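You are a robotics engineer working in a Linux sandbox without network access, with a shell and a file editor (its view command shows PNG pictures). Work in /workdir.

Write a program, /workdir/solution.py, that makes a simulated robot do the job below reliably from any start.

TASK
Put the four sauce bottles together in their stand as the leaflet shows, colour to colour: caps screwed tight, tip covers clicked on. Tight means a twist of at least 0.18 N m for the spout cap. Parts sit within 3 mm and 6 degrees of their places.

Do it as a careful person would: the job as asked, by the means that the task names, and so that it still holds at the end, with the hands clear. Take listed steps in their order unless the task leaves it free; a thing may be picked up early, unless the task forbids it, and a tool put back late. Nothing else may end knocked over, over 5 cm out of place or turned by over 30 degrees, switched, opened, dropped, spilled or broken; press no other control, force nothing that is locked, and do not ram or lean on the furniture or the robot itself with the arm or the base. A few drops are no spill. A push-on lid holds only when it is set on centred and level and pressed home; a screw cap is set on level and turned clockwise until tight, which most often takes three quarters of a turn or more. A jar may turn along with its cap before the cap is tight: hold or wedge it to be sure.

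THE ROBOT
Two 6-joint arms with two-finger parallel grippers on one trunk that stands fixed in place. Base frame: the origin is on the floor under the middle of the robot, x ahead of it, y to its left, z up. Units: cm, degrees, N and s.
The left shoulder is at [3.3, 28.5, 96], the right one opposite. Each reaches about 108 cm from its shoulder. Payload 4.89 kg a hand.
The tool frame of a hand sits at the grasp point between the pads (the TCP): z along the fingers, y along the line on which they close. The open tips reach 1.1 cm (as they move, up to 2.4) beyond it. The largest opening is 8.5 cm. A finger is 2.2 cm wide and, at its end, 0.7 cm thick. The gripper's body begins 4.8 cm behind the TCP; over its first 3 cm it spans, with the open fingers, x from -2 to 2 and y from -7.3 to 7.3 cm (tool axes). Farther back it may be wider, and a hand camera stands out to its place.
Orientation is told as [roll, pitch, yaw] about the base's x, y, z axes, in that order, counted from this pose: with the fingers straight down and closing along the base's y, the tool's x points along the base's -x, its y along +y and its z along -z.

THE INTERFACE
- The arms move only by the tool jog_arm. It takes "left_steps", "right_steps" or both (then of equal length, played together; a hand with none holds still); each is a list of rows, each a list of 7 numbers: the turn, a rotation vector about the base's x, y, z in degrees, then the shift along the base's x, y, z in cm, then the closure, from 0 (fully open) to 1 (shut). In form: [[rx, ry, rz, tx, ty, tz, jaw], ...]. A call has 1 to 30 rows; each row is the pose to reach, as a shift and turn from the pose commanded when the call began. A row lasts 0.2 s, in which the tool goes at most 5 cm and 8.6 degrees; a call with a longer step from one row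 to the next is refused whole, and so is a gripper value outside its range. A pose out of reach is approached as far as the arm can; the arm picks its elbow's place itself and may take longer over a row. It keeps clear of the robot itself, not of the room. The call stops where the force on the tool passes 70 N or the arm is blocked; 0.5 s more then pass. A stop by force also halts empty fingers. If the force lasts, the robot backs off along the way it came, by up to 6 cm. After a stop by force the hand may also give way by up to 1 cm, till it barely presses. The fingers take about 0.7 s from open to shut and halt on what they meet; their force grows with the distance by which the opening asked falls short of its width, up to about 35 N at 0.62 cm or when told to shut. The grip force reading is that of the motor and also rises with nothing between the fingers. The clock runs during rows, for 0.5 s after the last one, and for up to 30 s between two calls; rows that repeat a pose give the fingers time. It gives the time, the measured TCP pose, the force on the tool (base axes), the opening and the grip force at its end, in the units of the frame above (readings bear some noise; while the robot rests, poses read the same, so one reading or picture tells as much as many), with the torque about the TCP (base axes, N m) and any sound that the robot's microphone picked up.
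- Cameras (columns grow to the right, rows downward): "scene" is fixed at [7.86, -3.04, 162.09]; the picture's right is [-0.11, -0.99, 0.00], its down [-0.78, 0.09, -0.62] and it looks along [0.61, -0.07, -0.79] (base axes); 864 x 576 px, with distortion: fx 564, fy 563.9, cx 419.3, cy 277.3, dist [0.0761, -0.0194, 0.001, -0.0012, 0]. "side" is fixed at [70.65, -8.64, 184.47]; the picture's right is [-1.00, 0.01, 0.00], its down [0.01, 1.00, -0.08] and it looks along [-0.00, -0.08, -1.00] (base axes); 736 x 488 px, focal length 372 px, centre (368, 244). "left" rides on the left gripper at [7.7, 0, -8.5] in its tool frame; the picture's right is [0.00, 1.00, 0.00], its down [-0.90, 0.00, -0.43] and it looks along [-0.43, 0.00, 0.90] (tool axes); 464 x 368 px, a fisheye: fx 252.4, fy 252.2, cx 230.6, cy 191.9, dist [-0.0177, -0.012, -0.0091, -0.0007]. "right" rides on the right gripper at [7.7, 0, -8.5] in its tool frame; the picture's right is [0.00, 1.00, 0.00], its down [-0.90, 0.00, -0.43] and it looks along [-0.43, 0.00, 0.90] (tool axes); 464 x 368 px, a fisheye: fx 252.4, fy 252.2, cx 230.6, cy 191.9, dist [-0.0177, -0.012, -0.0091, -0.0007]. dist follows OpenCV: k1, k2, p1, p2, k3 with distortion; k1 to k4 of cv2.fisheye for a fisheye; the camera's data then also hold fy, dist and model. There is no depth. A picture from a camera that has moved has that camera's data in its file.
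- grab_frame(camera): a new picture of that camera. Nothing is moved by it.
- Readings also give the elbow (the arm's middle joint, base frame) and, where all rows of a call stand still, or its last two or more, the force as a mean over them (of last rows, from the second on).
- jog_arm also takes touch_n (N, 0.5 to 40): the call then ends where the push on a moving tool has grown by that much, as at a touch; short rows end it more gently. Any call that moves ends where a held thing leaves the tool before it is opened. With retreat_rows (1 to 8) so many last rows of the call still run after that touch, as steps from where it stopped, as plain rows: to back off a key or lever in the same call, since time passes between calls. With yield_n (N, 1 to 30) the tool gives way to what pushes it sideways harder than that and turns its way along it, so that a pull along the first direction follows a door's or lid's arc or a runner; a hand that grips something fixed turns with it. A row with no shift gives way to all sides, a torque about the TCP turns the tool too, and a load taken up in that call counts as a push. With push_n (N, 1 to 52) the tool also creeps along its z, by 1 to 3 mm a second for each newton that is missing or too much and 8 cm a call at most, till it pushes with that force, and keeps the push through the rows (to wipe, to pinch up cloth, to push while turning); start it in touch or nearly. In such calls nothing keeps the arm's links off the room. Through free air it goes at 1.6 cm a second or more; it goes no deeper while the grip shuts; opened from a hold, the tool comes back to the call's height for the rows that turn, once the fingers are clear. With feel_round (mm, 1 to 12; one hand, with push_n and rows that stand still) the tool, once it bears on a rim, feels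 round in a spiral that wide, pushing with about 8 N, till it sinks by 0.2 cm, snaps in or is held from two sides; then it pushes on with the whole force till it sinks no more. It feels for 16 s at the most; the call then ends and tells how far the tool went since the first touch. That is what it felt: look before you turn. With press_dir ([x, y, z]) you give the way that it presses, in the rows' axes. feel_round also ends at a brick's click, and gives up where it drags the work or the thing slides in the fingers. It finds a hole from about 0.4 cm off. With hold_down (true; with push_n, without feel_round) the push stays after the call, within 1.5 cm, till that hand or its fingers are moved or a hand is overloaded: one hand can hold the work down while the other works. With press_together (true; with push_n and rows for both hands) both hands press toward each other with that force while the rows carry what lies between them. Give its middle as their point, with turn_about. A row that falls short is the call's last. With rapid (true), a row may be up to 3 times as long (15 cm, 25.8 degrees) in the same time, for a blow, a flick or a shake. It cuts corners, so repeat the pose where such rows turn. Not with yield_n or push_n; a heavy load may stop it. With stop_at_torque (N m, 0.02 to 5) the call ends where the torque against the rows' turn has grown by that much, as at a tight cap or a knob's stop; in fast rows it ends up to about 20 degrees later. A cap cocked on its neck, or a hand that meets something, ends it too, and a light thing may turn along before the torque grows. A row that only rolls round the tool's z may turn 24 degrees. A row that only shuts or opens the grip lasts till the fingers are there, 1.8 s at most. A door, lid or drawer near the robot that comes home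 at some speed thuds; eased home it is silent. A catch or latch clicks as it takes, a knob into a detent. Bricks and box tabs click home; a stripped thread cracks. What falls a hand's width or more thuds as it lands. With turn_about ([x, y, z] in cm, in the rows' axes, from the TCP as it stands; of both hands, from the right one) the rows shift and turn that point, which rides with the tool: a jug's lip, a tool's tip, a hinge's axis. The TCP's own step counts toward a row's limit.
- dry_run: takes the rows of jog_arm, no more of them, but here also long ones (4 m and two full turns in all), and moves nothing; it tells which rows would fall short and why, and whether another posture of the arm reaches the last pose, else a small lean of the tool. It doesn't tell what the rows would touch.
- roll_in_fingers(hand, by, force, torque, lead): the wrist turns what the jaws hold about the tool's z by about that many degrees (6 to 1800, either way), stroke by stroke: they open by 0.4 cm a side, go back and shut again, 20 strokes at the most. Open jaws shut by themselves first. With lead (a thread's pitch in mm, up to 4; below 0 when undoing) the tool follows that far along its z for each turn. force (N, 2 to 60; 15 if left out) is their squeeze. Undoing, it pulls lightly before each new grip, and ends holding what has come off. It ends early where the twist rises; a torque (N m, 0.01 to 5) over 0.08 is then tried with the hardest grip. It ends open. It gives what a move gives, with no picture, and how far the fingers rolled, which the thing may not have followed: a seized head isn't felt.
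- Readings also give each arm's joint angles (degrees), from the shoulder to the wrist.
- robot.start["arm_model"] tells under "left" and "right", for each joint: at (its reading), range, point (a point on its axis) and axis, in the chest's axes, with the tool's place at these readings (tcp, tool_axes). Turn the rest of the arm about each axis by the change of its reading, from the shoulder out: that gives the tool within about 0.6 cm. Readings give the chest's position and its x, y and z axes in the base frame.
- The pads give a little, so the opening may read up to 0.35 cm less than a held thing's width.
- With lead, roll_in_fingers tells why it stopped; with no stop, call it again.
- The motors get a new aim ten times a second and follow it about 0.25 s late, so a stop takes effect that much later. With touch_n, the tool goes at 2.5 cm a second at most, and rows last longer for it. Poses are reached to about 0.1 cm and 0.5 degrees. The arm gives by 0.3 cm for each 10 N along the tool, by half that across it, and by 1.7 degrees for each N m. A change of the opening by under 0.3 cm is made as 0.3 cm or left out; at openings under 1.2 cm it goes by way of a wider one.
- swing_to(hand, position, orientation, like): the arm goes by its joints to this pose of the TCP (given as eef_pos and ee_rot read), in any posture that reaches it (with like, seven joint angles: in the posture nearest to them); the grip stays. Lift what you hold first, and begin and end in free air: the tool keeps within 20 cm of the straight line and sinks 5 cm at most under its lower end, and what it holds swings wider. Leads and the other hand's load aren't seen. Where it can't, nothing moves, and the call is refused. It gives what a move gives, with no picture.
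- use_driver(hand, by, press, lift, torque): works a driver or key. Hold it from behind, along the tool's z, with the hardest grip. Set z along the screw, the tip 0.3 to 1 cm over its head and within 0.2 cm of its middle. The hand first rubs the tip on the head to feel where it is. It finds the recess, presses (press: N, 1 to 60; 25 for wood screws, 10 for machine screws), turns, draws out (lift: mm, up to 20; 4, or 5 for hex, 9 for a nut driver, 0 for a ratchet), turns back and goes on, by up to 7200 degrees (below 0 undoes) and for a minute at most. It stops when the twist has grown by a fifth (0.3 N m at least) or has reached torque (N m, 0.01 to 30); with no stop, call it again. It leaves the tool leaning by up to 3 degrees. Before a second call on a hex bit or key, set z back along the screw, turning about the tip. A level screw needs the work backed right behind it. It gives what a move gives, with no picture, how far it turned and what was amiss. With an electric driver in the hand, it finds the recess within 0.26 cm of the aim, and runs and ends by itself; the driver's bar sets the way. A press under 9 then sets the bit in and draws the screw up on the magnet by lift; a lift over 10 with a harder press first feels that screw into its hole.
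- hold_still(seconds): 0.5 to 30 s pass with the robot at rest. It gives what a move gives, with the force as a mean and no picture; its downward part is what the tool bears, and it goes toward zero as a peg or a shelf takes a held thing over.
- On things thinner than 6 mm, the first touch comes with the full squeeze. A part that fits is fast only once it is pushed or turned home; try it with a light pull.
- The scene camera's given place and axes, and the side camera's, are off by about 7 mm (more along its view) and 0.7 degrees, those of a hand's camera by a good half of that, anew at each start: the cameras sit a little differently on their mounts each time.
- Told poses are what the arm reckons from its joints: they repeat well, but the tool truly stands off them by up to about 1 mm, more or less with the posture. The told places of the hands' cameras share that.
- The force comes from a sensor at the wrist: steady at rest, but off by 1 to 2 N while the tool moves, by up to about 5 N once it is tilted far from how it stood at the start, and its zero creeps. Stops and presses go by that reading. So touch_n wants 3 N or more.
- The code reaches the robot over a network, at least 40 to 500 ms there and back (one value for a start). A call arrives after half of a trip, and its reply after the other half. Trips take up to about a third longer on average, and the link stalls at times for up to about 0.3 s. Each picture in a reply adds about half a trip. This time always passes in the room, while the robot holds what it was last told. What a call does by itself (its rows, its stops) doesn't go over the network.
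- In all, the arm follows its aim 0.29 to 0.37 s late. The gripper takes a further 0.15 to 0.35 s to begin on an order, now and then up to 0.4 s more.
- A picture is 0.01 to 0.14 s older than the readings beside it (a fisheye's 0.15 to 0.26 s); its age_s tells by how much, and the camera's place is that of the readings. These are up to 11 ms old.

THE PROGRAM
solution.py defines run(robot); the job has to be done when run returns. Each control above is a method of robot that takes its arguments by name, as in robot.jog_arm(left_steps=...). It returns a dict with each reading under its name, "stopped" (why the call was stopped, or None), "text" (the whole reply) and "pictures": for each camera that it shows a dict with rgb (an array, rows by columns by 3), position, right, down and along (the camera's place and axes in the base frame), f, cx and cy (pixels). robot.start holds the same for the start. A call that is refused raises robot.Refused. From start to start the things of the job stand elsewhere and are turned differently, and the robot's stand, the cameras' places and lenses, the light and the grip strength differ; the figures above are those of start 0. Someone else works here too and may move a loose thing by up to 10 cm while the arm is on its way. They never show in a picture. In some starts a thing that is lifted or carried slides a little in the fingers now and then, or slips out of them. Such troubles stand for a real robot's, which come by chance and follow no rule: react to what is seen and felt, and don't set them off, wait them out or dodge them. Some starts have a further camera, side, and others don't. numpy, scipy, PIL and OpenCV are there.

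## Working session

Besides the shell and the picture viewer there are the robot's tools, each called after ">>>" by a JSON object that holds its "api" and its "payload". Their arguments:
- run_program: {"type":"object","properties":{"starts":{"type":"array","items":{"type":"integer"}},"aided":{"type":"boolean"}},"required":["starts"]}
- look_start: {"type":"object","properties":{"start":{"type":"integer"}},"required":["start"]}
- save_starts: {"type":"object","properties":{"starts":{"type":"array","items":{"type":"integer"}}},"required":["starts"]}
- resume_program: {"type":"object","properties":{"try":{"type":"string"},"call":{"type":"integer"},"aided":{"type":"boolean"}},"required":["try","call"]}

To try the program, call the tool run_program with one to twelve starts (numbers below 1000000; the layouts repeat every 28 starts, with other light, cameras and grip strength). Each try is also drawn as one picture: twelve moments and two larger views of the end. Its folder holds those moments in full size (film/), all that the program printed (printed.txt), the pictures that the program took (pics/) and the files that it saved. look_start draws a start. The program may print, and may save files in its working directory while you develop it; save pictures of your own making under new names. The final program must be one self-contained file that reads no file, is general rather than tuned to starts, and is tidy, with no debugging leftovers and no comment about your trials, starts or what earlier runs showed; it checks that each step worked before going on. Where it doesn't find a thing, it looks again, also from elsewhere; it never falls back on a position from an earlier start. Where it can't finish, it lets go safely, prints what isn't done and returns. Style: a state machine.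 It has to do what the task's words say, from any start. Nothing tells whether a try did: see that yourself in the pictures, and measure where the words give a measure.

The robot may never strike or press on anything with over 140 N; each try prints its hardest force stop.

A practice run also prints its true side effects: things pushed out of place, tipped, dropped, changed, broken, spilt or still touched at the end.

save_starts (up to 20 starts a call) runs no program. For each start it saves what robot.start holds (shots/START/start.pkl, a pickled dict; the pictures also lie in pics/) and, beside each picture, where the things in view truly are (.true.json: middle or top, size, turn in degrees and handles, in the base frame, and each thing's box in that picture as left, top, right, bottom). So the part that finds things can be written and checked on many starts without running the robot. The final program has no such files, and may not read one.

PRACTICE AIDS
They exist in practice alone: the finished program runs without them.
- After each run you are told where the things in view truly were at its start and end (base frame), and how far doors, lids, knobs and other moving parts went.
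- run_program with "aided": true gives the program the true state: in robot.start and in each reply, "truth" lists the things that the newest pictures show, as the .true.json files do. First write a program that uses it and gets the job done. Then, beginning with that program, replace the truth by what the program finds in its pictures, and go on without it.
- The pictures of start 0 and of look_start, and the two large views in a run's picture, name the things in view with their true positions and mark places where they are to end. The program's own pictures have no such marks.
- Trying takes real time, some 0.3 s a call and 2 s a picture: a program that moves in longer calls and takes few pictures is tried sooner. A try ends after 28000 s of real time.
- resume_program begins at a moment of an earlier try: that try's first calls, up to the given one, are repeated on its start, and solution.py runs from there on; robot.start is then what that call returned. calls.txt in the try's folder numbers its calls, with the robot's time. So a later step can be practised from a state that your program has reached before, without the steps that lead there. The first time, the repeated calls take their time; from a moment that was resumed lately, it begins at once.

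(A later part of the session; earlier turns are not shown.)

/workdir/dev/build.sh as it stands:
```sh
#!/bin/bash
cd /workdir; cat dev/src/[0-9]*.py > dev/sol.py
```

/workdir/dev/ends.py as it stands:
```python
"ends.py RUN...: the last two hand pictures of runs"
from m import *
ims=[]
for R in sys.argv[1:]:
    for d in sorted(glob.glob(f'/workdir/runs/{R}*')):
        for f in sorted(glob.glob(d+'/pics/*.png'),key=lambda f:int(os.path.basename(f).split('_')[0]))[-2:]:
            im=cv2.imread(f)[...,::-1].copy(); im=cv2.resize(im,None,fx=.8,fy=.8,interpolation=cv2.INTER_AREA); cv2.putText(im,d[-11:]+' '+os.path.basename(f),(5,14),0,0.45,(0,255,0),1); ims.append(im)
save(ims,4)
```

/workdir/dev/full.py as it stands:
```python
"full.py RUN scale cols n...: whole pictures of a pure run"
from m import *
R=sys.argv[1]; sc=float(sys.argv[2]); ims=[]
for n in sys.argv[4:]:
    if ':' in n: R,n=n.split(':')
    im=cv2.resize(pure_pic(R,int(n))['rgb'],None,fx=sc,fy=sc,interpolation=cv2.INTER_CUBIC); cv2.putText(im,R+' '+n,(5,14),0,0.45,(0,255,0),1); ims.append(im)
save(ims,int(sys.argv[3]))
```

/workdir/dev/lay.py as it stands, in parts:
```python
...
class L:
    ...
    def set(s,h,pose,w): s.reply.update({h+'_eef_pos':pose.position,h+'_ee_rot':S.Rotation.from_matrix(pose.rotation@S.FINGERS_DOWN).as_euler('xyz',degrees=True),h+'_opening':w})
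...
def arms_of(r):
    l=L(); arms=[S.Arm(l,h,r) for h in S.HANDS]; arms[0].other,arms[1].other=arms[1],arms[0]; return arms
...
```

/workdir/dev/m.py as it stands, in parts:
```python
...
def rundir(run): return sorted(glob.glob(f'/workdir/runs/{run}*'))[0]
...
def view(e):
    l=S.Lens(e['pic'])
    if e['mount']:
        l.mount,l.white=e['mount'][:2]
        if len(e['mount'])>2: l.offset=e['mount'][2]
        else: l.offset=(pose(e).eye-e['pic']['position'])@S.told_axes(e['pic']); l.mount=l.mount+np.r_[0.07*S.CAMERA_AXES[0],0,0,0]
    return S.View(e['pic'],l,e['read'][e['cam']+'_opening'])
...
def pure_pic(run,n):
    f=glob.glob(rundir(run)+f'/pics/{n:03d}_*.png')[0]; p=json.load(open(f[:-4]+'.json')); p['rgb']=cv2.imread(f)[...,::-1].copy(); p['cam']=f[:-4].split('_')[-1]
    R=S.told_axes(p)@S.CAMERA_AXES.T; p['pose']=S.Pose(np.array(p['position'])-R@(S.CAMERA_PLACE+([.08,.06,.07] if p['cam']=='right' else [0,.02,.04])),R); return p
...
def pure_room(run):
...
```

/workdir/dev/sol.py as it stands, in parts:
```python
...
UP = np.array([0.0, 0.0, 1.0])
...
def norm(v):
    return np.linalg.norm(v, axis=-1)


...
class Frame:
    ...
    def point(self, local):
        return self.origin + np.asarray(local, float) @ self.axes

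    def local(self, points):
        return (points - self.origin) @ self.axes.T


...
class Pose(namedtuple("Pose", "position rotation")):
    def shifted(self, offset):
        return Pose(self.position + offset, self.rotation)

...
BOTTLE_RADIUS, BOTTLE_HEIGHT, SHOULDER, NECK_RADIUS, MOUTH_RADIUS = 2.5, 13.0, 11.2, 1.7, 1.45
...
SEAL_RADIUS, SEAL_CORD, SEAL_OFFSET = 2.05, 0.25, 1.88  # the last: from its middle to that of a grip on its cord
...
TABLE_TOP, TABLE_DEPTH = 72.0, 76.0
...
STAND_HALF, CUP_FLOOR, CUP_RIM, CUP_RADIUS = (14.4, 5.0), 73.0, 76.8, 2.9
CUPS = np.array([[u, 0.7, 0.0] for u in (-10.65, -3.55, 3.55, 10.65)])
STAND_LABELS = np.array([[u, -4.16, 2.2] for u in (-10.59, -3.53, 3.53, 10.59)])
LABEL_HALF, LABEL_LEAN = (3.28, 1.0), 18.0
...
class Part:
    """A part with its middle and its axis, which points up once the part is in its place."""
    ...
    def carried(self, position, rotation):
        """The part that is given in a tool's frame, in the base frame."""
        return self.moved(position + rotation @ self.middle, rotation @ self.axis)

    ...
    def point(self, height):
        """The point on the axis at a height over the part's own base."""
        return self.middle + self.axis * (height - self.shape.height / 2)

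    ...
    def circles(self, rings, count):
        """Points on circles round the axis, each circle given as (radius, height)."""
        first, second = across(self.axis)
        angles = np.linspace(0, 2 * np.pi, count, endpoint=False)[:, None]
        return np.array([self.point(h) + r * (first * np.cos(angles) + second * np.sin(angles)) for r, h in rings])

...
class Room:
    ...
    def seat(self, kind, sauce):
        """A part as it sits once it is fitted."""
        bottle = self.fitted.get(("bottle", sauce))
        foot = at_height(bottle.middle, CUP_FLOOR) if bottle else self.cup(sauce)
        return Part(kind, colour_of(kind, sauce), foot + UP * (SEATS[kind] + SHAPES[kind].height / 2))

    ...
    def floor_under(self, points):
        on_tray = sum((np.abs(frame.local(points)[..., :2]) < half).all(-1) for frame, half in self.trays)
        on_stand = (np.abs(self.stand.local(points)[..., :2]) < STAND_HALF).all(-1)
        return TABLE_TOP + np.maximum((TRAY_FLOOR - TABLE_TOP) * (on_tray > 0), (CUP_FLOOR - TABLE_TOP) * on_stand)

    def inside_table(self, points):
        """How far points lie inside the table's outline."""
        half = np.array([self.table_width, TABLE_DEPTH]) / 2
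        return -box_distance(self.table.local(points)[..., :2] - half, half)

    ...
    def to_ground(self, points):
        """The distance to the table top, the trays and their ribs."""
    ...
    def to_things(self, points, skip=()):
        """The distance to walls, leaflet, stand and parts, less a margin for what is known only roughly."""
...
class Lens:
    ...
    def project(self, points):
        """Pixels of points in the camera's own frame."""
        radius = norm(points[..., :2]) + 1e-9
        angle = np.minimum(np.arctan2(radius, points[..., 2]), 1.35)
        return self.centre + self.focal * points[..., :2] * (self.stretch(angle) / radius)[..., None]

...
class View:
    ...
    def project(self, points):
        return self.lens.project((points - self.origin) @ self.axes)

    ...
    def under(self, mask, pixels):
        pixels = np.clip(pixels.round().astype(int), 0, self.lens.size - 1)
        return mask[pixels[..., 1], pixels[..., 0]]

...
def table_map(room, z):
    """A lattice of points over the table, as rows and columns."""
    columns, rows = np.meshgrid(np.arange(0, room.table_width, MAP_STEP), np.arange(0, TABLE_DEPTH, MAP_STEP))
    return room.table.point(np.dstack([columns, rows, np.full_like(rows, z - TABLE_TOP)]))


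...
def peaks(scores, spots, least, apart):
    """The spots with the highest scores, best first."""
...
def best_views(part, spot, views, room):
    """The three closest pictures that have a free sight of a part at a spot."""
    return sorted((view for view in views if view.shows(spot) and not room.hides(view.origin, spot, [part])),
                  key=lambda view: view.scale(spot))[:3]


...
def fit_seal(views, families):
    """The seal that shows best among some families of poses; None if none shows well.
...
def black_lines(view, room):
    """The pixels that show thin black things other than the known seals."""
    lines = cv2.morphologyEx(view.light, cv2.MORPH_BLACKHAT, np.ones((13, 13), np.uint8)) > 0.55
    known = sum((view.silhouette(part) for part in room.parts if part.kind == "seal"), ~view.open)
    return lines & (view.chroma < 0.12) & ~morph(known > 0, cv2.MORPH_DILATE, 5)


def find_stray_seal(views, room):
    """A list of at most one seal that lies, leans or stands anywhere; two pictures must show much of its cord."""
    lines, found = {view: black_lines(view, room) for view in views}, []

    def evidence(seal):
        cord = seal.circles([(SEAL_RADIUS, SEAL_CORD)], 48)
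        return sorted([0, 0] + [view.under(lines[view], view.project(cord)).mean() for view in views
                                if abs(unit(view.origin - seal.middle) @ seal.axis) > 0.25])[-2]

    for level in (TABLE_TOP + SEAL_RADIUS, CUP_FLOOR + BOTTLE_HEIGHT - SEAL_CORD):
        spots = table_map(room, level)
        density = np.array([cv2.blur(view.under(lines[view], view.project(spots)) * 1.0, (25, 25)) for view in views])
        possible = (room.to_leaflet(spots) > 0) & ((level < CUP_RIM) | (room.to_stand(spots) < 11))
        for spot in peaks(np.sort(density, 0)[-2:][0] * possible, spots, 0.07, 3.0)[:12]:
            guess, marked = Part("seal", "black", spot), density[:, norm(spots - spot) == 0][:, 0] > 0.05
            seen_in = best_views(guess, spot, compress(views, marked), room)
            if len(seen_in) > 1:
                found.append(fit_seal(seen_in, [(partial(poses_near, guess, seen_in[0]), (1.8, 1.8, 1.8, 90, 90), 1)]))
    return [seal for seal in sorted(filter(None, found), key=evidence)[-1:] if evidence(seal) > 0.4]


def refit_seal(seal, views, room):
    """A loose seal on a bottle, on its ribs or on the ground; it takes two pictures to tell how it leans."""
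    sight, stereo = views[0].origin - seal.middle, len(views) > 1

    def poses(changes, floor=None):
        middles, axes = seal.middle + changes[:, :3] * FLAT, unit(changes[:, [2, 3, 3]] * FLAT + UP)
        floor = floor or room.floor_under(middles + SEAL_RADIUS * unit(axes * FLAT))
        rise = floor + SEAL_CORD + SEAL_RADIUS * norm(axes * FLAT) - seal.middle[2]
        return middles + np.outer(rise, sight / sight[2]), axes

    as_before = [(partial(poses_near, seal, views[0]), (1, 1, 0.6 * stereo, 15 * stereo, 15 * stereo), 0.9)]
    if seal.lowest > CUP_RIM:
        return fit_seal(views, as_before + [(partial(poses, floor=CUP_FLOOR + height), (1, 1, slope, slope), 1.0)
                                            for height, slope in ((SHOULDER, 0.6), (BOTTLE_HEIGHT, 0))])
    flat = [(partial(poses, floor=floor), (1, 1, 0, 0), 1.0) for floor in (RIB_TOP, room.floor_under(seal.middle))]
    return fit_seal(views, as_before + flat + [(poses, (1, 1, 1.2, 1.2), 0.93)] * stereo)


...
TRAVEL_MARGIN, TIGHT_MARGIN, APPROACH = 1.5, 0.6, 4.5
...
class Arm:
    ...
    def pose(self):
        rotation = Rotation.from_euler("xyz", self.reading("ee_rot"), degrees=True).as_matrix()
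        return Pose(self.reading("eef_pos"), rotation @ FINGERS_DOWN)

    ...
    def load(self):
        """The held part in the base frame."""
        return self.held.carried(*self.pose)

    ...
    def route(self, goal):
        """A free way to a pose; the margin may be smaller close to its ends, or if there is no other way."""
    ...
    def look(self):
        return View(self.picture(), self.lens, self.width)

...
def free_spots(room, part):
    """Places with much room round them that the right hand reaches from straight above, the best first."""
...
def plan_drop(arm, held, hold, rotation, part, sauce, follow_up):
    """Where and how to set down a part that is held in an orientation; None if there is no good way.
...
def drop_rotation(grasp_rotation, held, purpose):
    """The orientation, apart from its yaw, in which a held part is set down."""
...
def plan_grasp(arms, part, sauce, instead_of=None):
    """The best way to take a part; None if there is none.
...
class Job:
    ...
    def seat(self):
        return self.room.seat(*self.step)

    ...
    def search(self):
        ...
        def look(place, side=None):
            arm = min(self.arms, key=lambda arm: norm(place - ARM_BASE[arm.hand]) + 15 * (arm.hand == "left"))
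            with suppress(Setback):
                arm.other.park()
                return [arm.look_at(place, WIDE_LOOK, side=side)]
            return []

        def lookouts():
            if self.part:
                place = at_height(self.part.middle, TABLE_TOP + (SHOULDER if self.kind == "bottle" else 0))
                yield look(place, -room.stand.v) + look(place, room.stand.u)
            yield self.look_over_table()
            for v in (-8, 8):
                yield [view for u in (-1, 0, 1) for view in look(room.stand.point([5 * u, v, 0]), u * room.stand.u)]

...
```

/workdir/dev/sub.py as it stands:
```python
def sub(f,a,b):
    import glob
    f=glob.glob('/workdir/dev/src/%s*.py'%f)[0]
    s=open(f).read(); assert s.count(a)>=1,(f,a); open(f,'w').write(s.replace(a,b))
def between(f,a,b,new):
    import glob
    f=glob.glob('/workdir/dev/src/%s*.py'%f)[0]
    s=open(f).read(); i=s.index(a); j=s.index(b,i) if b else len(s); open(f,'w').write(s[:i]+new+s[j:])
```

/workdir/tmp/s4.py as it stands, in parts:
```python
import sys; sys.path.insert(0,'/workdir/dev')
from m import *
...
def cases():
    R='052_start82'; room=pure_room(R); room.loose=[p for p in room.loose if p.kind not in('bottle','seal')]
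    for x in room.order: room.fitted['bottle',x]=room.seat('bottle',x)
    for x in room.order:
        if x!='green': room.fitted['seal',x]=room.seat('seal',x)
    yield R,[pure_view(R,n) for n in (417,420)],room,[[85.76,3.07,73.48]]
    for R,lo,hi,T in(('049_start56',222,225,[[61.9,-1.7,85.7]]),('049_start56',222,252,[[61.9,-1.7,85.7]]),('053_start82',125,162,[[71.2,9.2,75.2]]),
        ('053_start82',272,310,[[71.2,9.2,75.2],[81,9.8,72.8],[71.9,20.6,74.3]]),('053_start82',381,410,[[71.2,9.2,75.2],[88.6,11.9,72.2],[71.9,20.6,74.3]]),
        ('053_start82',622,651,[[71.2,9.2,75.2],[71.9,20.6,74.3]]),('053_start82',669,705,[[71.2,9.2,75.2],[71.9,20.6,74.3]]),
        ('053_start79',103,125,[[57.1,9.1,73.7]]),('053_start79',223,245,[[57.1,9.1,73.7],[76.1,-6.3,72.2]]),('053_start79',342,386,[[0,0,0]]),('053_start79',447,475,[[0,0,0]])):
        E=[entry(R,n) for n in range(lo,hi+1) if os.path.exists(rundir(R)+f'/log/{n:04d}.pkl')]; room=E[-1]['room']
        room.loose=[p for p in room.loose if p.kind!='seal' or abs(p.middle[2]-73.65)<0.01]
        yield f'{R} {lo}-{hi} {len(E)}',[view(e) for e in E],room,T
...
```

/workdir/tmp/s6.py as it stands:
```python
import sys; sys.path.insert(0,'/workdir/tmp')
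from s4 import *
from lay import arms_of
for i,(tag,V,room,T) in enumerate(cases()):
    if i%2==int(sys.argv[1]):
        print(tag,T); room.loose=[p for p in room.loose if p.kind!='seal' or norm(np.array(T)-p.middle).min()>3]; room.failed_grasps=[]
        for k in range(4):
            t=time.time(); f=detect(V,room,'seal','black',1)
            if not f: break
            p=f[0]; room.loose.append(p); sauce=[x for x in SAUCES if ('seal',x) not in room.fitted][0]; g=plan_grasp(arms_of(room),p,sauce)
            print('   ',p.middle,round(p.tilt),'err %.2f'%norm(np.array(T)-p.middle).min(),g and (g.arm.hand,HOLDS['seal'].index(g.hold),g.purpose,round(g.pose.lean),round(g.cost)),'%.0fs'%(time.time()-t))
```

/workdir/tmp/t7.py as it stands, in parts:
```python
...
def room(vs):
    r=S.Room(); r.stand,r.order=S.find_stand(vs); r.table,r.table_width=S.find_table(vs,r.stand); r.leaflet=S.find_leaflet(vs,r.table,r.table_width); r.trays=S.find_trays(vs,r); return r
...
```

View /workdir/tmp/a.png

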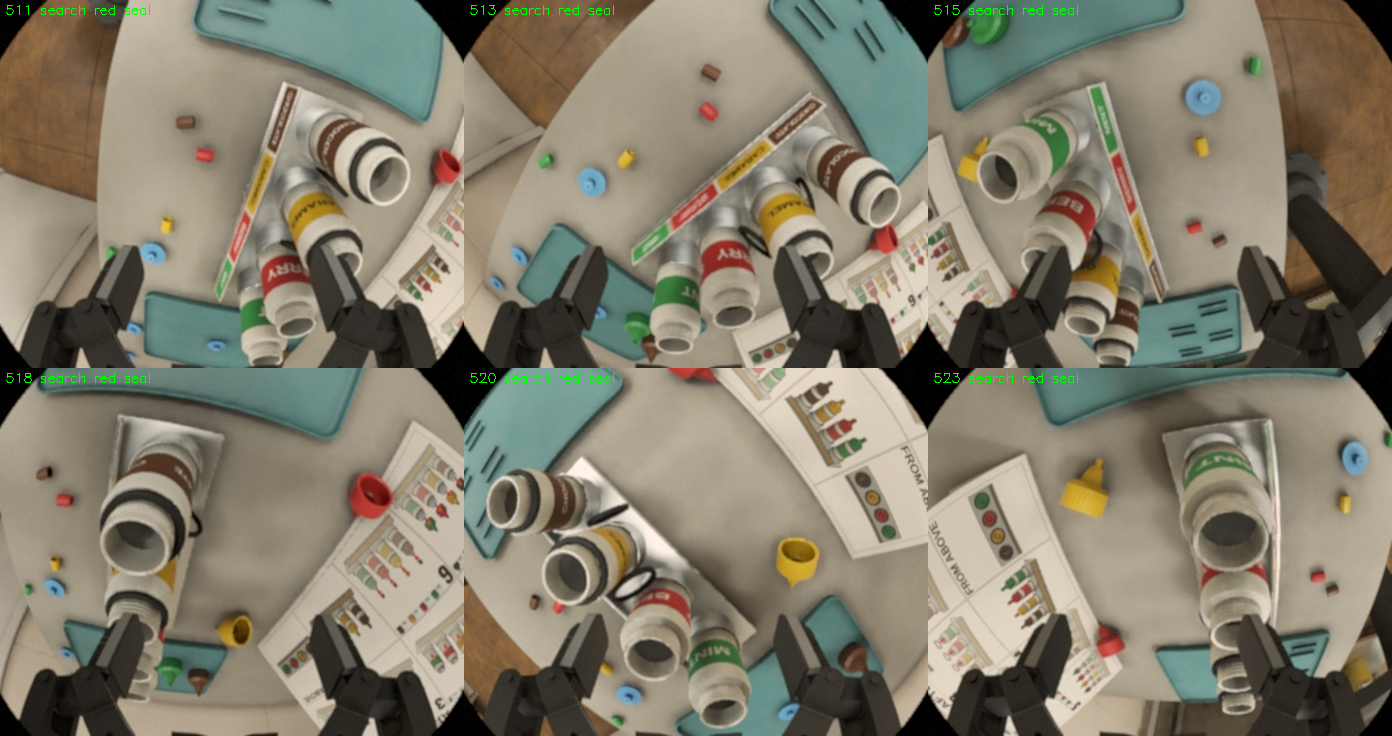

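```bash
cd /workdir/dev; cp -r src /workdir/tmp/src_055a; cat > /workdir/tmp/e.py <<'E'
import sys; sys.path.insert(0,'/workdir/dev')
from sub import *
between('5_','def find_stray_seal(','def refit_seal(','''def find_stray_seal(views, room):
    """A list of at most one seal that lies, leans or stands anywhere; two pictures must show much of its cord."""
    lines, found = {view: black_lines(view, room) for view in views}, []

    def evidence(seal):
        cord = seal.circles([(SEAL_RADIUS, SEAL_CORD)], 48)[0]
        if min(room.to_things(cord).min(), room.to_ground(cord).min()) < -0.3:
            return 0
        return sorted(view.under(lines[view], view.project(cord)).mean() for view in views)[-2]

    for level in (TABLE_TOP + SEAL_RADIUS, CUP_RIM + SEAL_RADIUS, CUP_FLOOR + BOTTLE_HEIGHT - SEAL_CORD):
        spots = table_map(room, level)
        density = np.array([cv2.blur(view.under(lines[view], view.project(spots)) * 1.0, (25, 25)) for view in views])
        possible = (room.to_things(spots) > 0.3) & ((level < CUP_RIM) | (room.floor_under(spots) >= CUP_FLOOR))
        for spot in peaks(np.sort(density, 0)[-2:][0] * possible, spots, 0.07, 3.0)[:10]:
            guess, marked = Part("seal", "black", spot), density[:, norm(spots - spot) == 0][:, 0] > 0.05
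            seen_in = best_views(guess, spot + UP, compress(views, marked), room)
            if len(seen_in) > 1:
                found.append(fit_seal(seen_in, [(partial(poses_near, guess, seen_in[0]), (1.8, 1.8, 1.8, 90, 90), 1)]))
    return [seal for seal in sorted(filter(None, found), key=evidence)[-1:] if evidence(seal) > 0.42]


''')
sub('8_','''look(room.stand.point([5 * u, v, 0]), u * room.stand.u)]''','''look(room.stand.point([u, v, 0]), np.zeros(3))]''')
sub('8_','''for u in (-1, 0, 1) for view''','''for u in GAPS for view''')
sub('8_','''for v in (-8, 8):''','''for v in (-7, 8, 2):''')
sub('2_','''STAND_LABELS = ''','''GAPS = (CUPS[1:, 0] + CUPS[:-1, 0]) / 2
STAND_LABELS = ''')
E
./py /workdir/tmp/e.py; ./build.sh; sed -i "s/('053_start79',447,475,\[\[0,0,0\]\]))/('053_start79',447,475,[[0,0,0]]),('054_start82',179,208,[[74.4,11.5,75.3]]),('054_start82',494,523,[[74.4,11.5,75.3],[77.5,5.5,78.9]]),('053_start79',174,202,[[0,0,0]]))/" /workdir/tmp/s4.py; (./py /workdir/tmp/s6.py 0 > /workdir/tmp/l1.txt 2>&1 & ./py /workdir/tmp/s6.py 1 > /workdir/tmp/l2.txt 2>&1; wait); cat /workdir/tmp/l1.txt /workdir/tmp/l2.txt | sed 's/array//g'
```

```text
052_start82 [[85.76, 3.07, 73.48]]
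    [85.76  3.07 73.47] 26 err 0.01 ('left', 0, 'raise', 15, 16) 2s
049_start56 222-252 13 [[61.9, -1.7, 85.7]]
    [61.92 -1.69 85.73] 17 err 0.04 ('right', 0, 'fit', 15, 4) 9s
053_start82 272-310 15 [[71.2, 9.2, 75.2], [81, 9.8, 72.8], [71.9, 20.6, 74.3]]
    [71.93 20.49 74.41] 89 err 0.16 ('right', 3, 'raise', 15, 19) 19s
    [71.25  9.16 75.27] 76 err 0.09 ('right', 3, 'raise', 60, 26) 19s
    [81.02  9.72 72.94] 15 err 0.16 ('left', 0, 'fit', 15, 9) 15s
    [64.08 14.51 74.68] 65 err 8.90 ('right', 0, 'fit', 61, 5) 17s
053_start82 622-651 12 [[71.2, 9.2, 75.2], [71.9, 20.6, 74.3]]
    [71.25  9.17 75.27] 76 err 0.09 ('right', 3, 'raise', 60, 26) 19s
    [71.93 20.5  74.42] 90 err 0.16 ('right', 3, 'raise', 15, 19) 16s
053_start79 103-125 9 [[57.1, 9.1, 73.7]]
    [57.15  9.09 73.65] 0 err 0.07 ('right', 1, 'fit', 0, 3) 13s
053_start79 342-386 19 [[0, 0, 0]]
054_start82 179-208 13 [[74.4, 11.5, 75.3]]
053_start79 174-202 13 [[0, 0, 0]]
049_start56 222-225 2 [[61.9, -1.7, 85.7]]
    [61.97 -1.71 85.72] 17 err 0.08 ('right', 0, 'fit', 15, 4) 2s
053_start82 125-162 15 [[71.2, 9.2, 75.2]]
    [71.25  9.23 75.36] 76 err 0.17 ('right', 3, 'raise', 53, 25) 19s
053_start82 381-410 13 [[71.2, 9.2, 75.2], [88.6, 11.9, 72.2], [71.9, 20.6, 74.3]]
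    [71.28  9.2  75.2 ] 75 err 0.08 ('right', 3, 'raise', 60, 26) 24s
    [88.55 11.87 72.39] 3 err 0.20 ('left', 0, 'fit', 0, 3) 15s
    [71.95 20.52 74.26] 89 err 0.10 ('right', 3, 'raise', 15, 19) 16s
053_start82 669-705 15 [[71.2, 9.2, 75.2], [71.9, 20.6, 74.3]]
    [71.17  9.08 75.26] 76 err 0.14 ('right', 3, 'raise', 60, 26) 19s
    [71.98 20.5  74.24] 89 err 0.14 ('right', 3, 'raise', 15, 19) 15s
053_start79 223-245 9 [[57.1, 9.1, 73.7], [76.1, -6.3, 72.2]]
    [76.08 -6.46 72.25] 8 err 0.17 ('right', 1, 'raise', 23, 12) 18s
    [57.15  8.81 73.65] 0 err 0.30 ('right', 1, 'fit', 0, 3) 13s
053_start79 447-475 13 [[0, 0, 0]]
054_start82 494-523 13 [[74.4, 11.5, 75.3], [77.5, 5.5, 78.9]]
    [77.47  5.53 79.21] 63 err 0.32 ('right', 2, 'move', 0, 27) 15s
```

```bash
cd /workdir/dev; awk 'length>120' sol.py; cp sol.py ../solution.py; cp sol.py ../tmp/good_055.py; cp -r src ../tmp/src_055
```

```text
(no output)
```

>>> {"api": "run_program", "payload": {"starts": [85,86,87,88,107,110]}}

```text
start 85: the program ran to its end; ended at 1694 s after 780 calls; force stops 0; side effects: none; picture: runs/055_start85/film.png
truly, at the start (base frame, cm): bottle stand middle [72.6, 8.2, 74.4], turned -48.0 degrees; chocolate bottle middle [54.0, 31.9, 79.1], turned -45.0 degrees; neck seal middle [45.1, 30.1, 73.6], turned -45.0 degrees; drip valve middle [90.5, -34.0, 73.0], turned -66.0 degrees; caramel bottle middle [63.8, 31.7, 79.1], turned 30.0 degrees; neck seal middle [51.5, 23.7, 73.6], turned -45.0 degrees; drip valve middle [95.0, -11.4, 73.6], turned -45.0 degrees; berry bottle middle [72.6, 24.3, 78.5], turned -144.0 degrees; neck seal middle [43.7, 22.3, 73.6], turned -45.0 degrees; drip valve middle [70.1, -9.9, 73.0], turned 79.0 degrees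; mint bottle middle [64.9, 50.7, 78.5], turned -89.0 degrees; neck seal middle [50.8, 16.0, 73.6], turned -45.0 degrees; drip valve middle [75.1, -13.3, 73.0], turned 149.0 degrees; spout cap middle [88.6, 14.4, 73.7], turned -78.0 degrees; tip cover middle [83.9, -24.8, 72.7], turned -28.0 degrees; spout cap middle [104.6, -10.3, 75.3], turned -45.0 degrees
truly, at the end (base frame, cm): bottle stand middle [72.6, 8.2, 74.4], turned -48.0 degrees; chocolate bottle middle [66.1, 16.7, 79.5], turned 144.0 degrees; neck seal middle [70.9, 11.3, 84.4], turned 123.0 degrees; drip valve middle [66.1, 16.7, 86.3], turned 116.0 degrees; caramel bottle middle [70.9, 11.4, 79.5], turned 55.0 degrees; neck seal middle [80.4, 0.8, 84.4], turned 128.0 degrees; drip valve middle [80.4, 0.8, 86.3], turned -114.0 degrees; berry bottle middle [75.5, 6.1, 79.5], turned 25.0 degrees; neck seal middle [75.6, 6.1, 84.4], turned 111.0 degrees; drip valve middle [75.5, 6.2, 86.3], turned -21.0 degrees; mint bottle middle [80.5, 0.8, 79.5], turned -95.0 degrees; neck seal middle [66.1, 16.6, 84.4], turned -127.0 degrees; drip valve middle [70.9, 11.4, 86.3], turned 91.0 degrees; spout cap middle [66.1, 16.7, 87.4], turned -119.0 degrees; tip cover middle [66.1, 16.7, 90.2], turned -156.0 degrees; spout cap middle [70.9, 11.4, 87.4], turned -179.0 degrees
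Setback in pick_up: the yellow bottle has slipped.
Setback in bring: the green bottle has slipped.
The brown cap is tight at 0.37 N m.
The yellow cap is tight at 0.34 N m.
The red cap is tight at 0.42 N m.
The green cap is tight at 0.33 N m.
All four bottles are put together.

start 86: the program ran to its end; ended at 1753 s after 776 calls; force stops 0; side effects: sauce berry cap on the floor; picture: runs/055_start86/film.png
truly, at the start (base frame, cm): bottle stand middle [73.6, 9.4, 74.4], turned -43.0 degrees; chocolate bottle middle [54.0, 31.9, 79.1], turned -45.0 degrees; neck seal middle [45.1, 30.1, 73.6], turned -45.0 degrees; drip valve middle [66.0, -7.7, 73.0], turned 59.0 degrees; caramel bottle middle [34.1, 19.4, 78.5], turned -128.0 degrees; neck seal middle [51.5, 23.7, 73.6], turned -45.0 degrees; drip valve middle [91.8, -13.6, 73.6], turned -42.0 degrees; berry bottle middle [61.7, 4.7, 78.5], turned -117.0 degrees; neck seal middle [43.7, 22.3, 73.6], turned -45.0 degrees; drip valve middle [67.6, -14.4, 73.0], turned 38.0 degrees; mint bottle middle [64.8, 29.6, 79.1], turned -162.0 degrees; neck seal middle [50.8, 16.0, 73.6], turned -45.0 degrees; drip valve middle [98.1, -31.2, 73.0], turned -156.0 degrees; spout cap middle [108.4, -17.8, 73.7], turned 134.0 degrees; tip cover middle [71.8, -6.8, 72.7], turned -63.0 degrees; spout cap middle [104.1, -25.1, 74.2], turned 170.0 degrees
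truly, at the end (base frame, cm): bottle stand middle [73.6, 9.4, 74.4], turned -43.0 degrees; chocolate bottle middle [66.3, 17.2, 79.5], turned -155.0 degrees; neck seal middle [71.5, 12.5, 84.4], turned 93.0 degrees; drip valve middle [71.6, 12.5, 86.3], turned -54.0 degrees; caramel bottle middle [71.6, 12.5, 79.5], turned 83.0 degrees; neck seal middle [82.0, 2.8, 84.4], turned 50.0 degrees; drip valve middle [76.8, 7.4, 86.3], turned -40.0 degrees; berry bottle middle [76.8, 7.5, 79.5], turned -99.0 degrees; neck seal middle [76.8, 7.6, 84.5], turned -162.0 degrees; drip valve middle [66.4, 17.2, 86.3], turned -27.0 degrees; mint bottle middle [82.0, 2.8, 79.5], turned -157.0 degrees; neck seal middle [66.4, 17.2, 84.4], turned -65.0 degrees; drip valve middle [82.1, 2.7, 86.3], turned -84.0 degrees; spout cap middle [66.3, 17.2, 87.4], turned -133.0 degrees; tip cover middle [66.3, 17.2, 90.2], turned -156.0 degrees; spout cap middle [71.6, 12.5, 87.4], turned 177.0 degrees
Setback in set_aside: the red cap has slipped.
Setback in search: the red cap is nowhere to be seen.
Setback in search: the red cap is nowhere to be seen.
Setback in search: the red cap is nowhere to be seen.
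The brown cap is tight at 0.36 N m.
The yellow cap is tight at 0.45 N m.
The green cap is tight at 0.42 N m.
Not done: cap (red), tightening of the cap (red), cover (red).

start 87: the program ran to its end; ended at 1479 s after 726 calls; force stops 0; side effects: none; picture: runs/055_start87/film.png
truly, at the start (base frame, cm): bottle stand middle [66.0, -7.0, 74.4], turned -45.0 degrees; chocolate bottle middle [46.9, 17.7, 79.1], turned -45.0 degrees; neck seal middle [38.0, 16.0, 73.6], turned -45.0 degrees; drip valve middle [84.5, -51.0, 73.0], turned 133.0 degrees; caramel bottle middle [41.8, 22.1, 79.1], turned 142.0 degrees; neck seal middle [44.4, 9.6, 73.6], turned -45.0 degrees; drip valve middle [86.5, -27.5, 73.6], turned -45.0 degrees; berry bottle middle [61.8, 35.0, 78.5], turned 25.0 degrees; neck seal middle [36.6, 8.2, 73.6], turned -45.0 degrees; drip valve middle [77.3, -40.4, 73.3], turned -34.0 degrees; mint bottle middle [34.4, 0.6, 78.5], turned 38.0 degrees; neck seal middle [43.7, 1.8, 73.6], turned -45.0 degrees; drip valve middle [94.3, -44.3, 73.0], turned 103.0 degrees; spout cap middle [78.6, -5.9, 73.7], turned -86.0 degrees; tip cover middle [63.5, -26.1, 72.7], turned 120.0 degrees; spout cap middle [108.6, -17.4, 74.2], turned 151.0 degrees
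truly, at the end (base frame, cm): bottle stand middle [66.0, -7.0, 74.4], turned -45.0 degrees; chocolate bottle middle [59.0, 1.1, 79.5], turned 113.0 degrees; neck seal middle [58.9, 1.1, 84.4], turned 23.0 degrees; caramel bottle middle [64.0, -3.9, 79.5], turned -4.0 degrees; neck seal middle [69.2, -8.9, 84.4], turned 90.0 degrees; drip valve middle [59.0, 1.1, 86.3], turned 160.0 degrees; berry bottle middle [69.2, -8.9, 79.5], turned -63.0 degrees; neck seal middle [64.1, -4.0, 84.4], turned 94.0 degrees; drip valve middle [69.2, -9.0, 86.3], turned -158.0 degrees; mint bottle middle [74.0, -13.9, 79.5], turned -127.0 degrees; neck seal middle [74.0, -14.0, 84.4], turned -135.0 degrees; drip valve middle [74.0, -13.9, 86.3], turned -17.0 degrees; spout cap middle [59.0, 1.1, 87.4], turned 52.0 degrees; tip cover middle [59.0, 1.1, 90.2], turned -168.0 degrees; spout cap middle [64.0, -3.9, 87.4], turned 138.0 degrees; tip cover middle [64.0, -3.9, 90.2], turned -169.0 degrees
The brown cap is tight at 0.36 N m.
The yellow cap is tight at 0.33 N m.
The red cap is tight at 0.33 N m.
The green cap is tight at 0.34 N m.
All four bottles are put together.

start 88: the program ran to its end; ended at 1565 s after 725 calls; force stops 0; side effects: none; picture: runs/055_start88/film.png
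truly, at the start (base frame, cm): bottle stand middle [64.4, -7.5, 74.4], turned -44.0 degrees; chocolate bottle middle [46.9, 17.7, 79.1], turned -45.0 degrees; neck seal middle [38.0, 16.0, 73.6], turned -45.0 degrees; drip valve middle [55.1, -15.7, 73.0], turned 85.0 degrees; caramel bottle middle [64.4, 38.2, 78.5], turned 58.0 degrees; neck seal middle [44.4, 9.6, 73.6], turned -45.0 degrees; drip valve middle [86.5, -27.5, 73.6], turned -45.0 degrees; berry bottle middle [30.6, -1.1, 78.5], turned -144.0 degrees; neck seal middle [36.6, 8.2, 73.6], turned -45.0 degrees; drip valve middle [88.7, -50.4, 73.0], turned -15.0 degrees; mint bottle middle [72.0, 4.5, 78.5], turned -174.0 degrees; neck seal middle [43.7, 1.8, 73.6], turned -45.0 degrees; drip valve middle [73.5, -39.0, 73.0], turned 45.0 degrees; spout cap middle [91.0, -45.3, 73.7], turned -156.0 degrees; tip cover middle [84.8, -3.7, 72.7], turned 68.0 degrees; spout cap middle [96.0, -26.5, 75.3], turned -45.0 degrees
truly, at the end (base frame, cm): bottle stand middle [64.4, -7.5, 74.4], turned -44.0 degrees; chocolate bottle middle [57.3, 0.4, 79.5], turned -154.0 degrees; neck seal middle [57.3, 0.3, 84.4], turned 115.0 degrees; drip valve middle [62.5, -4.5, 86.3], turned -5.0 degrees; caramel bottle middle [62.5, -4.4, 79.5], turned -8.0 degrees; neck seal middle [67.6, -9.4, 84.4], turned 112.0 degrees; drip valve middle [57.3, 0.4, 86.3], turned -110.0 degrees; berry bottle middle [67.6, -9.4, 79.5], turned 116.0 degrees; neck seal middle [62.5, -4.4, 84.4], turned 114.0 degrees; drip valve middle [72.8, -14.4, 86.3], turned -165.0 degrees; mint bottle middle [72.8, -14.3, 79.5], turned 84.0 degrees; neck seal middle [72.8, -14.3, 84.4], turned -72.0 degrees; spout cap middle [57.3, 0.4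, 87.4], turned -171.0 degrees; tip cover middle [57.3, 0.4, 90.2], turned -148.0 degrees; spout cap middle [62.5, -4.4, 87.4], turned 173.0 degrees; tip cover middle [62.5, -4.4, 90.2], turned -166.0 degrees
The brown cap is tight at 0.37 N m.
The yellow cap is tight at 0.35 N m.
The red cap is tight at 0.34 N m.
The green cap is tight at 0.36 N m.
All four bottles are put together.

start 107: the program ran to its end; ended at 1436 s after 693 calls; force stops 0; side effects: none; picture: runs/055_start107/film.png
truly, at the start (base frame, cm): bottle stand middle [66.0, -7.0, 74.4], turned -45.0 degrees; chocolate bottle middle [46.7, 17.4, 79.1], turned -49.0 degrees; neck seal middle [37.8, 16.3, 73.6], turned -49.0 degrees; drip valve middle [52.8, -7.7, 73.0], turned 138.0 degrees; caramel bottle middle [78.7, 3.0, 78.5], turned -160.0 degrees; neck seal middle [43.6, 9.5, 73.6], turned -49.0 degrees; drip valve middle [86.5, -27.5, 73.6], turned -45.0 degrees; berry bottle middle [56.9, 12.1, 79.1], turned 127.0 degrees; neck seal middle [35.8, 8.6, 73.6], turned -49.0 degrees; drip valve middle [59.0, -23.6, 73.0], turned -87.0 degrees; mint bottle middle [54.5, 19.8, 79.1], turned -49.0 degrees; neck seal middle [42.3, 1.7, 73.6], turned -49.0 degrees; drip valve middle [105.6, -34.8, 73.0], turned -41.0 degrees; spout cap middle [94.1, -49.0, 73.7], turned -65.0 degrees; tip cover middle [81.3, -48.1, 72.7], turned -157.0 degrees; spout cap middle [96.0, -26.5, 75.3], turned -45.0 degrees
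truly, at the end (base frame, cm): bottle stand middle [66.0, -7.0, 74.4], turned -45.0 degrees; chocolate bottle middle [59.1, 1.0, 79.5], turned -152.0 degrees; neck seal middle [59.0, 0.9, 84.4], turned 117.0 degrees; drip valve middle [64.1, -3.8, 86.3], turned 47.0 degrees; caramel bottle middle [64.1, -3.9, 79.5], turned 111.0 degrees; neck seal middle [69.0, -9.0, 84.4], turned 97.0 degrees; drip valve middle [59.1, 1.0, 86.3], turned -102.0 degrees; berry bottle middle [69.0, -9.0, 79.5], turned 20.0 degrees; neck seal middle [64.1, -3.9, 84.4], turned 116.0 degrees; drip valve middle [69.1, -9.0, 86.3], turned -169.0 degrees; mint bottle middle [74.1, -14.1, 79.5], turned -168.0 degrees; neck seal middle [74.0, -14.1, 84.4], turned -79.0 degrees; drip valve middle [74.1, -14.1, 86.3], turned -113.0 degrees; spout cap middle [59.1, 1.0, 87.4], turned 38.0 degrees; tip cover middle [59.1, 1.0, 90.2], turned -155.0 degrees; spout cap middle [64.1, -3.9, 87.4], turned -74.0 degrees
The brown cap is tight at 0.41 N m.
The yellow cap is tight at 0.45 N m.
The red cap is tight at 0.49 N m.
The green cap is tight at 0.41 N m.
All four bottles are put together.

start 110: the program ran to its end; ended at 1738 s after 797 calls; force stops 0; side effects: none; picture: runs/055_start110/film.png
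truly, at the start (base frame, cm): bottle stand middle [76.7, 4.8, 74.4], turned -46.0 degrees; chocolate bottle middle [57.5, 28.3, 79.1], turned -45.0 degrees; neck seal middle [48.7, 26.6, 73.6], turned -45.0 degrees; drip valve middle [95.9, -41.1, 73.0], turned -66.0 degrees; caramel bottle middle [77.8, 22.4, 78.5], turned -76.0 degrees; neck seal middle [55.0, 20.2, 73.6], turned -45.0 degrees; drip valve middle [97.1, -16.9, 73.6], turned -45.0 degrees; berry bottle middle [47.1, 6.5, 78.5], turned 109.0 degrees; neck seal middle [47.2, 18.8, 73.6], turned -45.0 degrees; drip valve middle [73.8, -12.3, 73.0], turned 144.0 degrees; mint bottle middle [68.9, 27.5, 79.1], turned -43.0 degrees; neck seal middle [54.3, 12.4, 73.6], turned -45.0 degrees; drip valve middle [86.7, -29.4, 73.0], turned -131.0 degrees; spout cap middle [105.9, -8.1, 75.3], turned -45.0 degrees; tip cover middle [62.1, 1.0, 72.7], turned -28.0 degrees; spout cap middle [90.8, 5.7, 74.2], turned -42.0 degrees
truly, at the end (base frame, cm): bottle stand middle [76.7, 4.8, 74.4], turned -46.0 degrees; chocolate bottle middle [70.0, 13.1, 79.5], turned 175.0 degrees; neck seal middle [69.9, 13.0, 84.4], turned 85.0 degrees; drip valve middle [79.9, 2.8, 86.3], turned -141.0 degrees; caramel bottle middle [74.8, 7.9, 79.5], turned 173.0 degrees; neck seal middle [79.9, 2.8, 84.4], turned 152.0 degrees; drip valve middle [84.7, -2.3, 86.3], turned -79.0 degrees; berry bottle middle [79.8, 2.8, 79.5], turned 80.0 degrees; neck seal middle [74.8, 7.9, 84.4], turned 40.0 degrees; drip valve middle [69.9, 13.0, 86.3], turned 24.0 degrees; mint bottle middle [84.7, -2.3, 79.5], turned -107.0 degrees; neck seal middle [84.6, -2.3, 84.4], turned -83.0 degrees; drip valve middle [74.8, 7.9, 86.3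], turned -3.0 degrees; spout cap middle [70.0, 13.1, 87.4], turned 172.0 degrees; tip cover middle [70.0, 13.1, 90.2], turned -154.0 degrees; spout cap middle [74.8, 7.9, 87.4], turned 53.0 degrees
Setback in bring: the blue valve has slipped.
The brown cap is tight at 0.37 N m.
The yellow cap is tight at 0.39 N m.
The red cap is tight at 0.39 N m.
The green cap is tight at 0.42 N m.
All four bottles are put together.
```

```bash
cd /workdir/dev; cmp sol.py ../solution.py; ./py ends.py 055_start85 055_start86 055_start87 055_start88 055_start107 055_start110; grep -n -i "left the tool\|thud" /workdir/runs/055_start86/calls.txt | cut -c1-300 | head; head -c 600 /workdir/runs/055_start86/calls.txt
```

```text
1 2.3 s jog_arm
2 3.9 s jog_arm
3 8.6 s jog_arm
4 9.6 s jog_arm
5 12.3 s jog_arm
6 12.5 s grab_frame
7 14.9 s jog_arm
8 15.0 s grab_frame
9 17.7 s jog_arm
10 17.8 s grab_frame
11 22.9 s jog_arm
12 25.4 s jog_arm
13 30.2 s jog_arm
14 31.9 s jog_arm
15 32.1 s grab_frame
16 34.5 s jog_arm
17 34.6 s grab_frame
18 37.3 s jog_arm
19 37.4 s grab_frame
20 39.8 s jog_arm
21 40.0 s grab_frame
22 57.6 s jog_arm
23 58.8 s jog_arm
24 58.9 s grab_frame
25 61.0 s jog_arm
26 61.1 s grab_frame
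27 64.3 s jog_arm
28 66.0 s jog_arm
29 67.6 s jog_arm
30 71.8 s jog_arm
31 71.9 s grab_frame
32 73.2 s jog_arm
33 74.4
```

View /workdir/tmp/a.png

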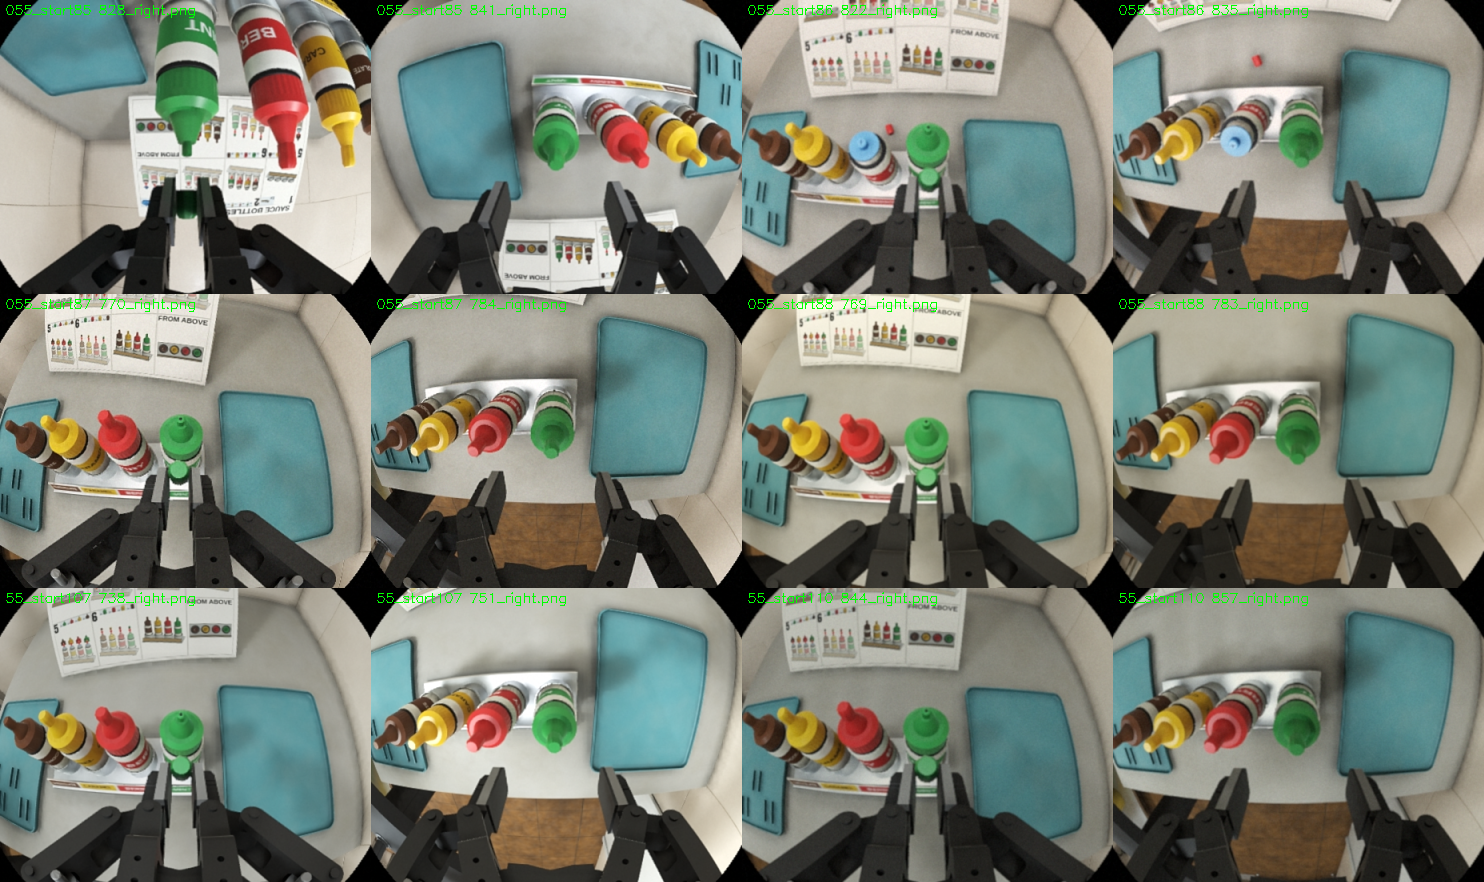

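```bash
cd /workdir/dev; cat > /workdir/tmp/s9.py <<'E'
import sys; sys.path.insert(0,'/workdir/dev')
from lay import *
R='055_start86'; room=pure_room(R); print([(str(p),p.middle,round(p.tilt),round(float(room.inside_table(p.middle)))) for p in room.loose if p.kind=='cap']); print(room.table.origin,room.table.yaw,room.table_width,[(room.table.local(f.origin),h) for f,h in room.trays],room.table.local(room.stand.origin))
pickle.dump(room,open('/workdir/tmp/r86.pkl','wb'))
for f in sorted(glob.glob(rundir(R)+'/pics/*.png')):
    n=int(os.path.basename(f)[:3])
    if 370<n<470: p=pure_pic(R,n); print(n,p['cam'],p['pose'].position,round(p['pose'].lean),room.table.local(p['pose'].position))
E
./py /workdir/tmp/s9.py
```

```text
[('brown cap', array([108.55, -18.11,  73.63]), 120, 10), ('yellow cap', array([104.34, -25.31,  74.21]), 90, 8), ('red cap', array([ 88.93, -32.73,  74.22]), 90, 5), ('green cap', array([93.83, -6.64, 75.36]), 0, 27)]
[26.59 22.62 72.  ] -45.21728970231997 96.75 [(array([14.9, 22.9,  0. ]), array([14.9, 11.5])), (array([71.67, 21.68,  0.  ]), array([11.71, 15.01]))] [42.75 24.15  0.  ]
375 right [66.34 17.3  92.73] 0 [31.78 24.46 20.73]
379 right [102.34 -26.64  81.83] 15 [88.32 19.06  9.83]
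381 right [102.56 -24.78  79.33] 45 [87.16 20.53  7.33]
392 right [66.27 -0.34 82.73] 0 [44.24 11.99 10.73]
394 right [65.31 -0.95 79.35] 0 [44.   10.87  7.35]
400 right [73.46 14.49 94.56] 0 [38.78 27.54 22.56]
434 right [71.58 12.46 92.76] 0 [38.9  24.77 20.76]
437 right [ 89.9  -32.67  82.16] 0 [83.84  5.99 10.16]
439 right [ 88.08 -31.72  79.57] 45 [81.88  5.37  7.57]
449 right [ 85.25 -35.15  89.45] 15 [82.32  0.93 17.45]
451 right [ 87.66 -31.3   89.99] 0 [81.29  5.36 17.99]
457 left [74.63  1.99 88.66] 0 [48.48 19.57 16.66]
460 left [72.14  1.   82.22] 15 [47.42 17.1  10.22]
465 right [63.91 -4.5  84.8 ] 45 [45.54  7.38 12.8 ]
467 right [63.88 -4.42 84.69] 45 [45.46  7.41 12.69]
```

```bash
cd /workdir/dev; sed -n '395,420p' /workdir/runs/055_start86/calls.txt | tr '\n' ';'; echo; cat > /workdir/tmp/s10.py <<'E'
import sys; sys.path.insert(0,'/workdir/dev')
from lay import *
from sol import *
R='055_start86'; room=pickle.load(open('/workdir/tmp/r86.pkl','rb'))
for k in('bottle','seal','valve'):
    room.loose=[p for p in room.loose if p.kind!=k]
    for x in room.order: room.fitted[k,x]=room.seat(k,x)
room.loose=[p for p in room.loose if p.kind!='cap' or p.colour in('red','green')]
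arms=arms_of(room); arm=arms[0]; p=[q for q in room.loose if q.kind=='cap' and q.colour=='red'][0]
arm.link.set('right',pure_pic(R,439)['pose'],5.67); g=plan_grasp([arm],p,'red'); room.loose.remove(p); arm.link.set('right',g.approach,4.47); arm.held=g.held; arm.opening=0
rot=drop_rotation(g.pose.rotation,g.held,g.purpose); d=plan_drop(arm,g.held,g.hold,rot,p,'red',False)
print(g.purpose,room.table.local(d.part.middle),[room.table.local(s)[:2] for s in free_spots(room,p)])
for i,q in enumerate(arm.route(d.pose.shifted(UP*APPROACH))): print(i+1,room.table.local(g.held.carried(*q).middle))
E
./py /workdir/tmp/s10.py; ./py full.py 055_start86 1 4 437 439 449 451
```

```text
395 828.5 s jog_arm;396 830.2 s jog_arm;397 831.5 s jog_arm;398 833.7 s jog_arm;399 835.2 s jog_arm;400 839.4 s jog_arm;401 839.6 s grab_frame;402 843.7 s jog_arm;403 843.8 s grab_frame;404 853.4 s jog_arm;405 856.6 s jog_arm;406 861.5 s jog_arm;407 866.0 s jog_arm;408 866.2 s grab_frame;409 871.1 s jog_arm;410 875.7 s jog_arm;411 875.8 s grab_frame;412 881.6 s jog_arm;413 886.4 s jog_arm;414 891.5 s jog_arm;415 894.5 s jog_arm;416 894.6 s grab_frame;417 896.3 s jog_arm;418 896.5 s grab_frame;419 902.0 s jog_arm;420 905.0 s jog_arm;
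raise [44.   10.    2.75] [array([44., 10.]), array([39., 10.]), array([68., 14.]), array([73., 14.]), array([49.,  7.]), array([34.,  7.]), array([57.,  7.]), array([78., 12.])]
1 [81.6   5.59  9.33]
2 [81.64  5.64 12.29]
3 [81.6   5.59 15.25]
4 [81.48  5.43 18.21]
5 [81.48  5.43 18.21]
6 [79.93  6.68 16.71]
7 [78.16  7.73 15.34]
8 [76.19  8.59 14.13]
9 [74.06  9.26 13.11]
10 [71.77  9.77 12.29]
11 [69.36 10.12 11.7 ]
12 [66.86 10.34 11.34]
13 [64.28 10.45 11.23]
14 [61.66 10.47 11.37]
15 [59.02 10.42 11.76]
16 [56.38 10.33 12.4 ]
17 [53.77 10.22 13.27]
18 [51.21 10.11 14.37]
19 [48.72 10.02 15.67]
20 [46.31  9.98 17.16]
21 [44.   10.   18.81]
22 [44.   10.   18.81]
23 [44.09 10.16 15.94]
24 [44.12 10.22 13.08]
25 [44.09 10.16 10.23]
26 [44.   10.    7.41]
27 [44.   10.    7.41]
```

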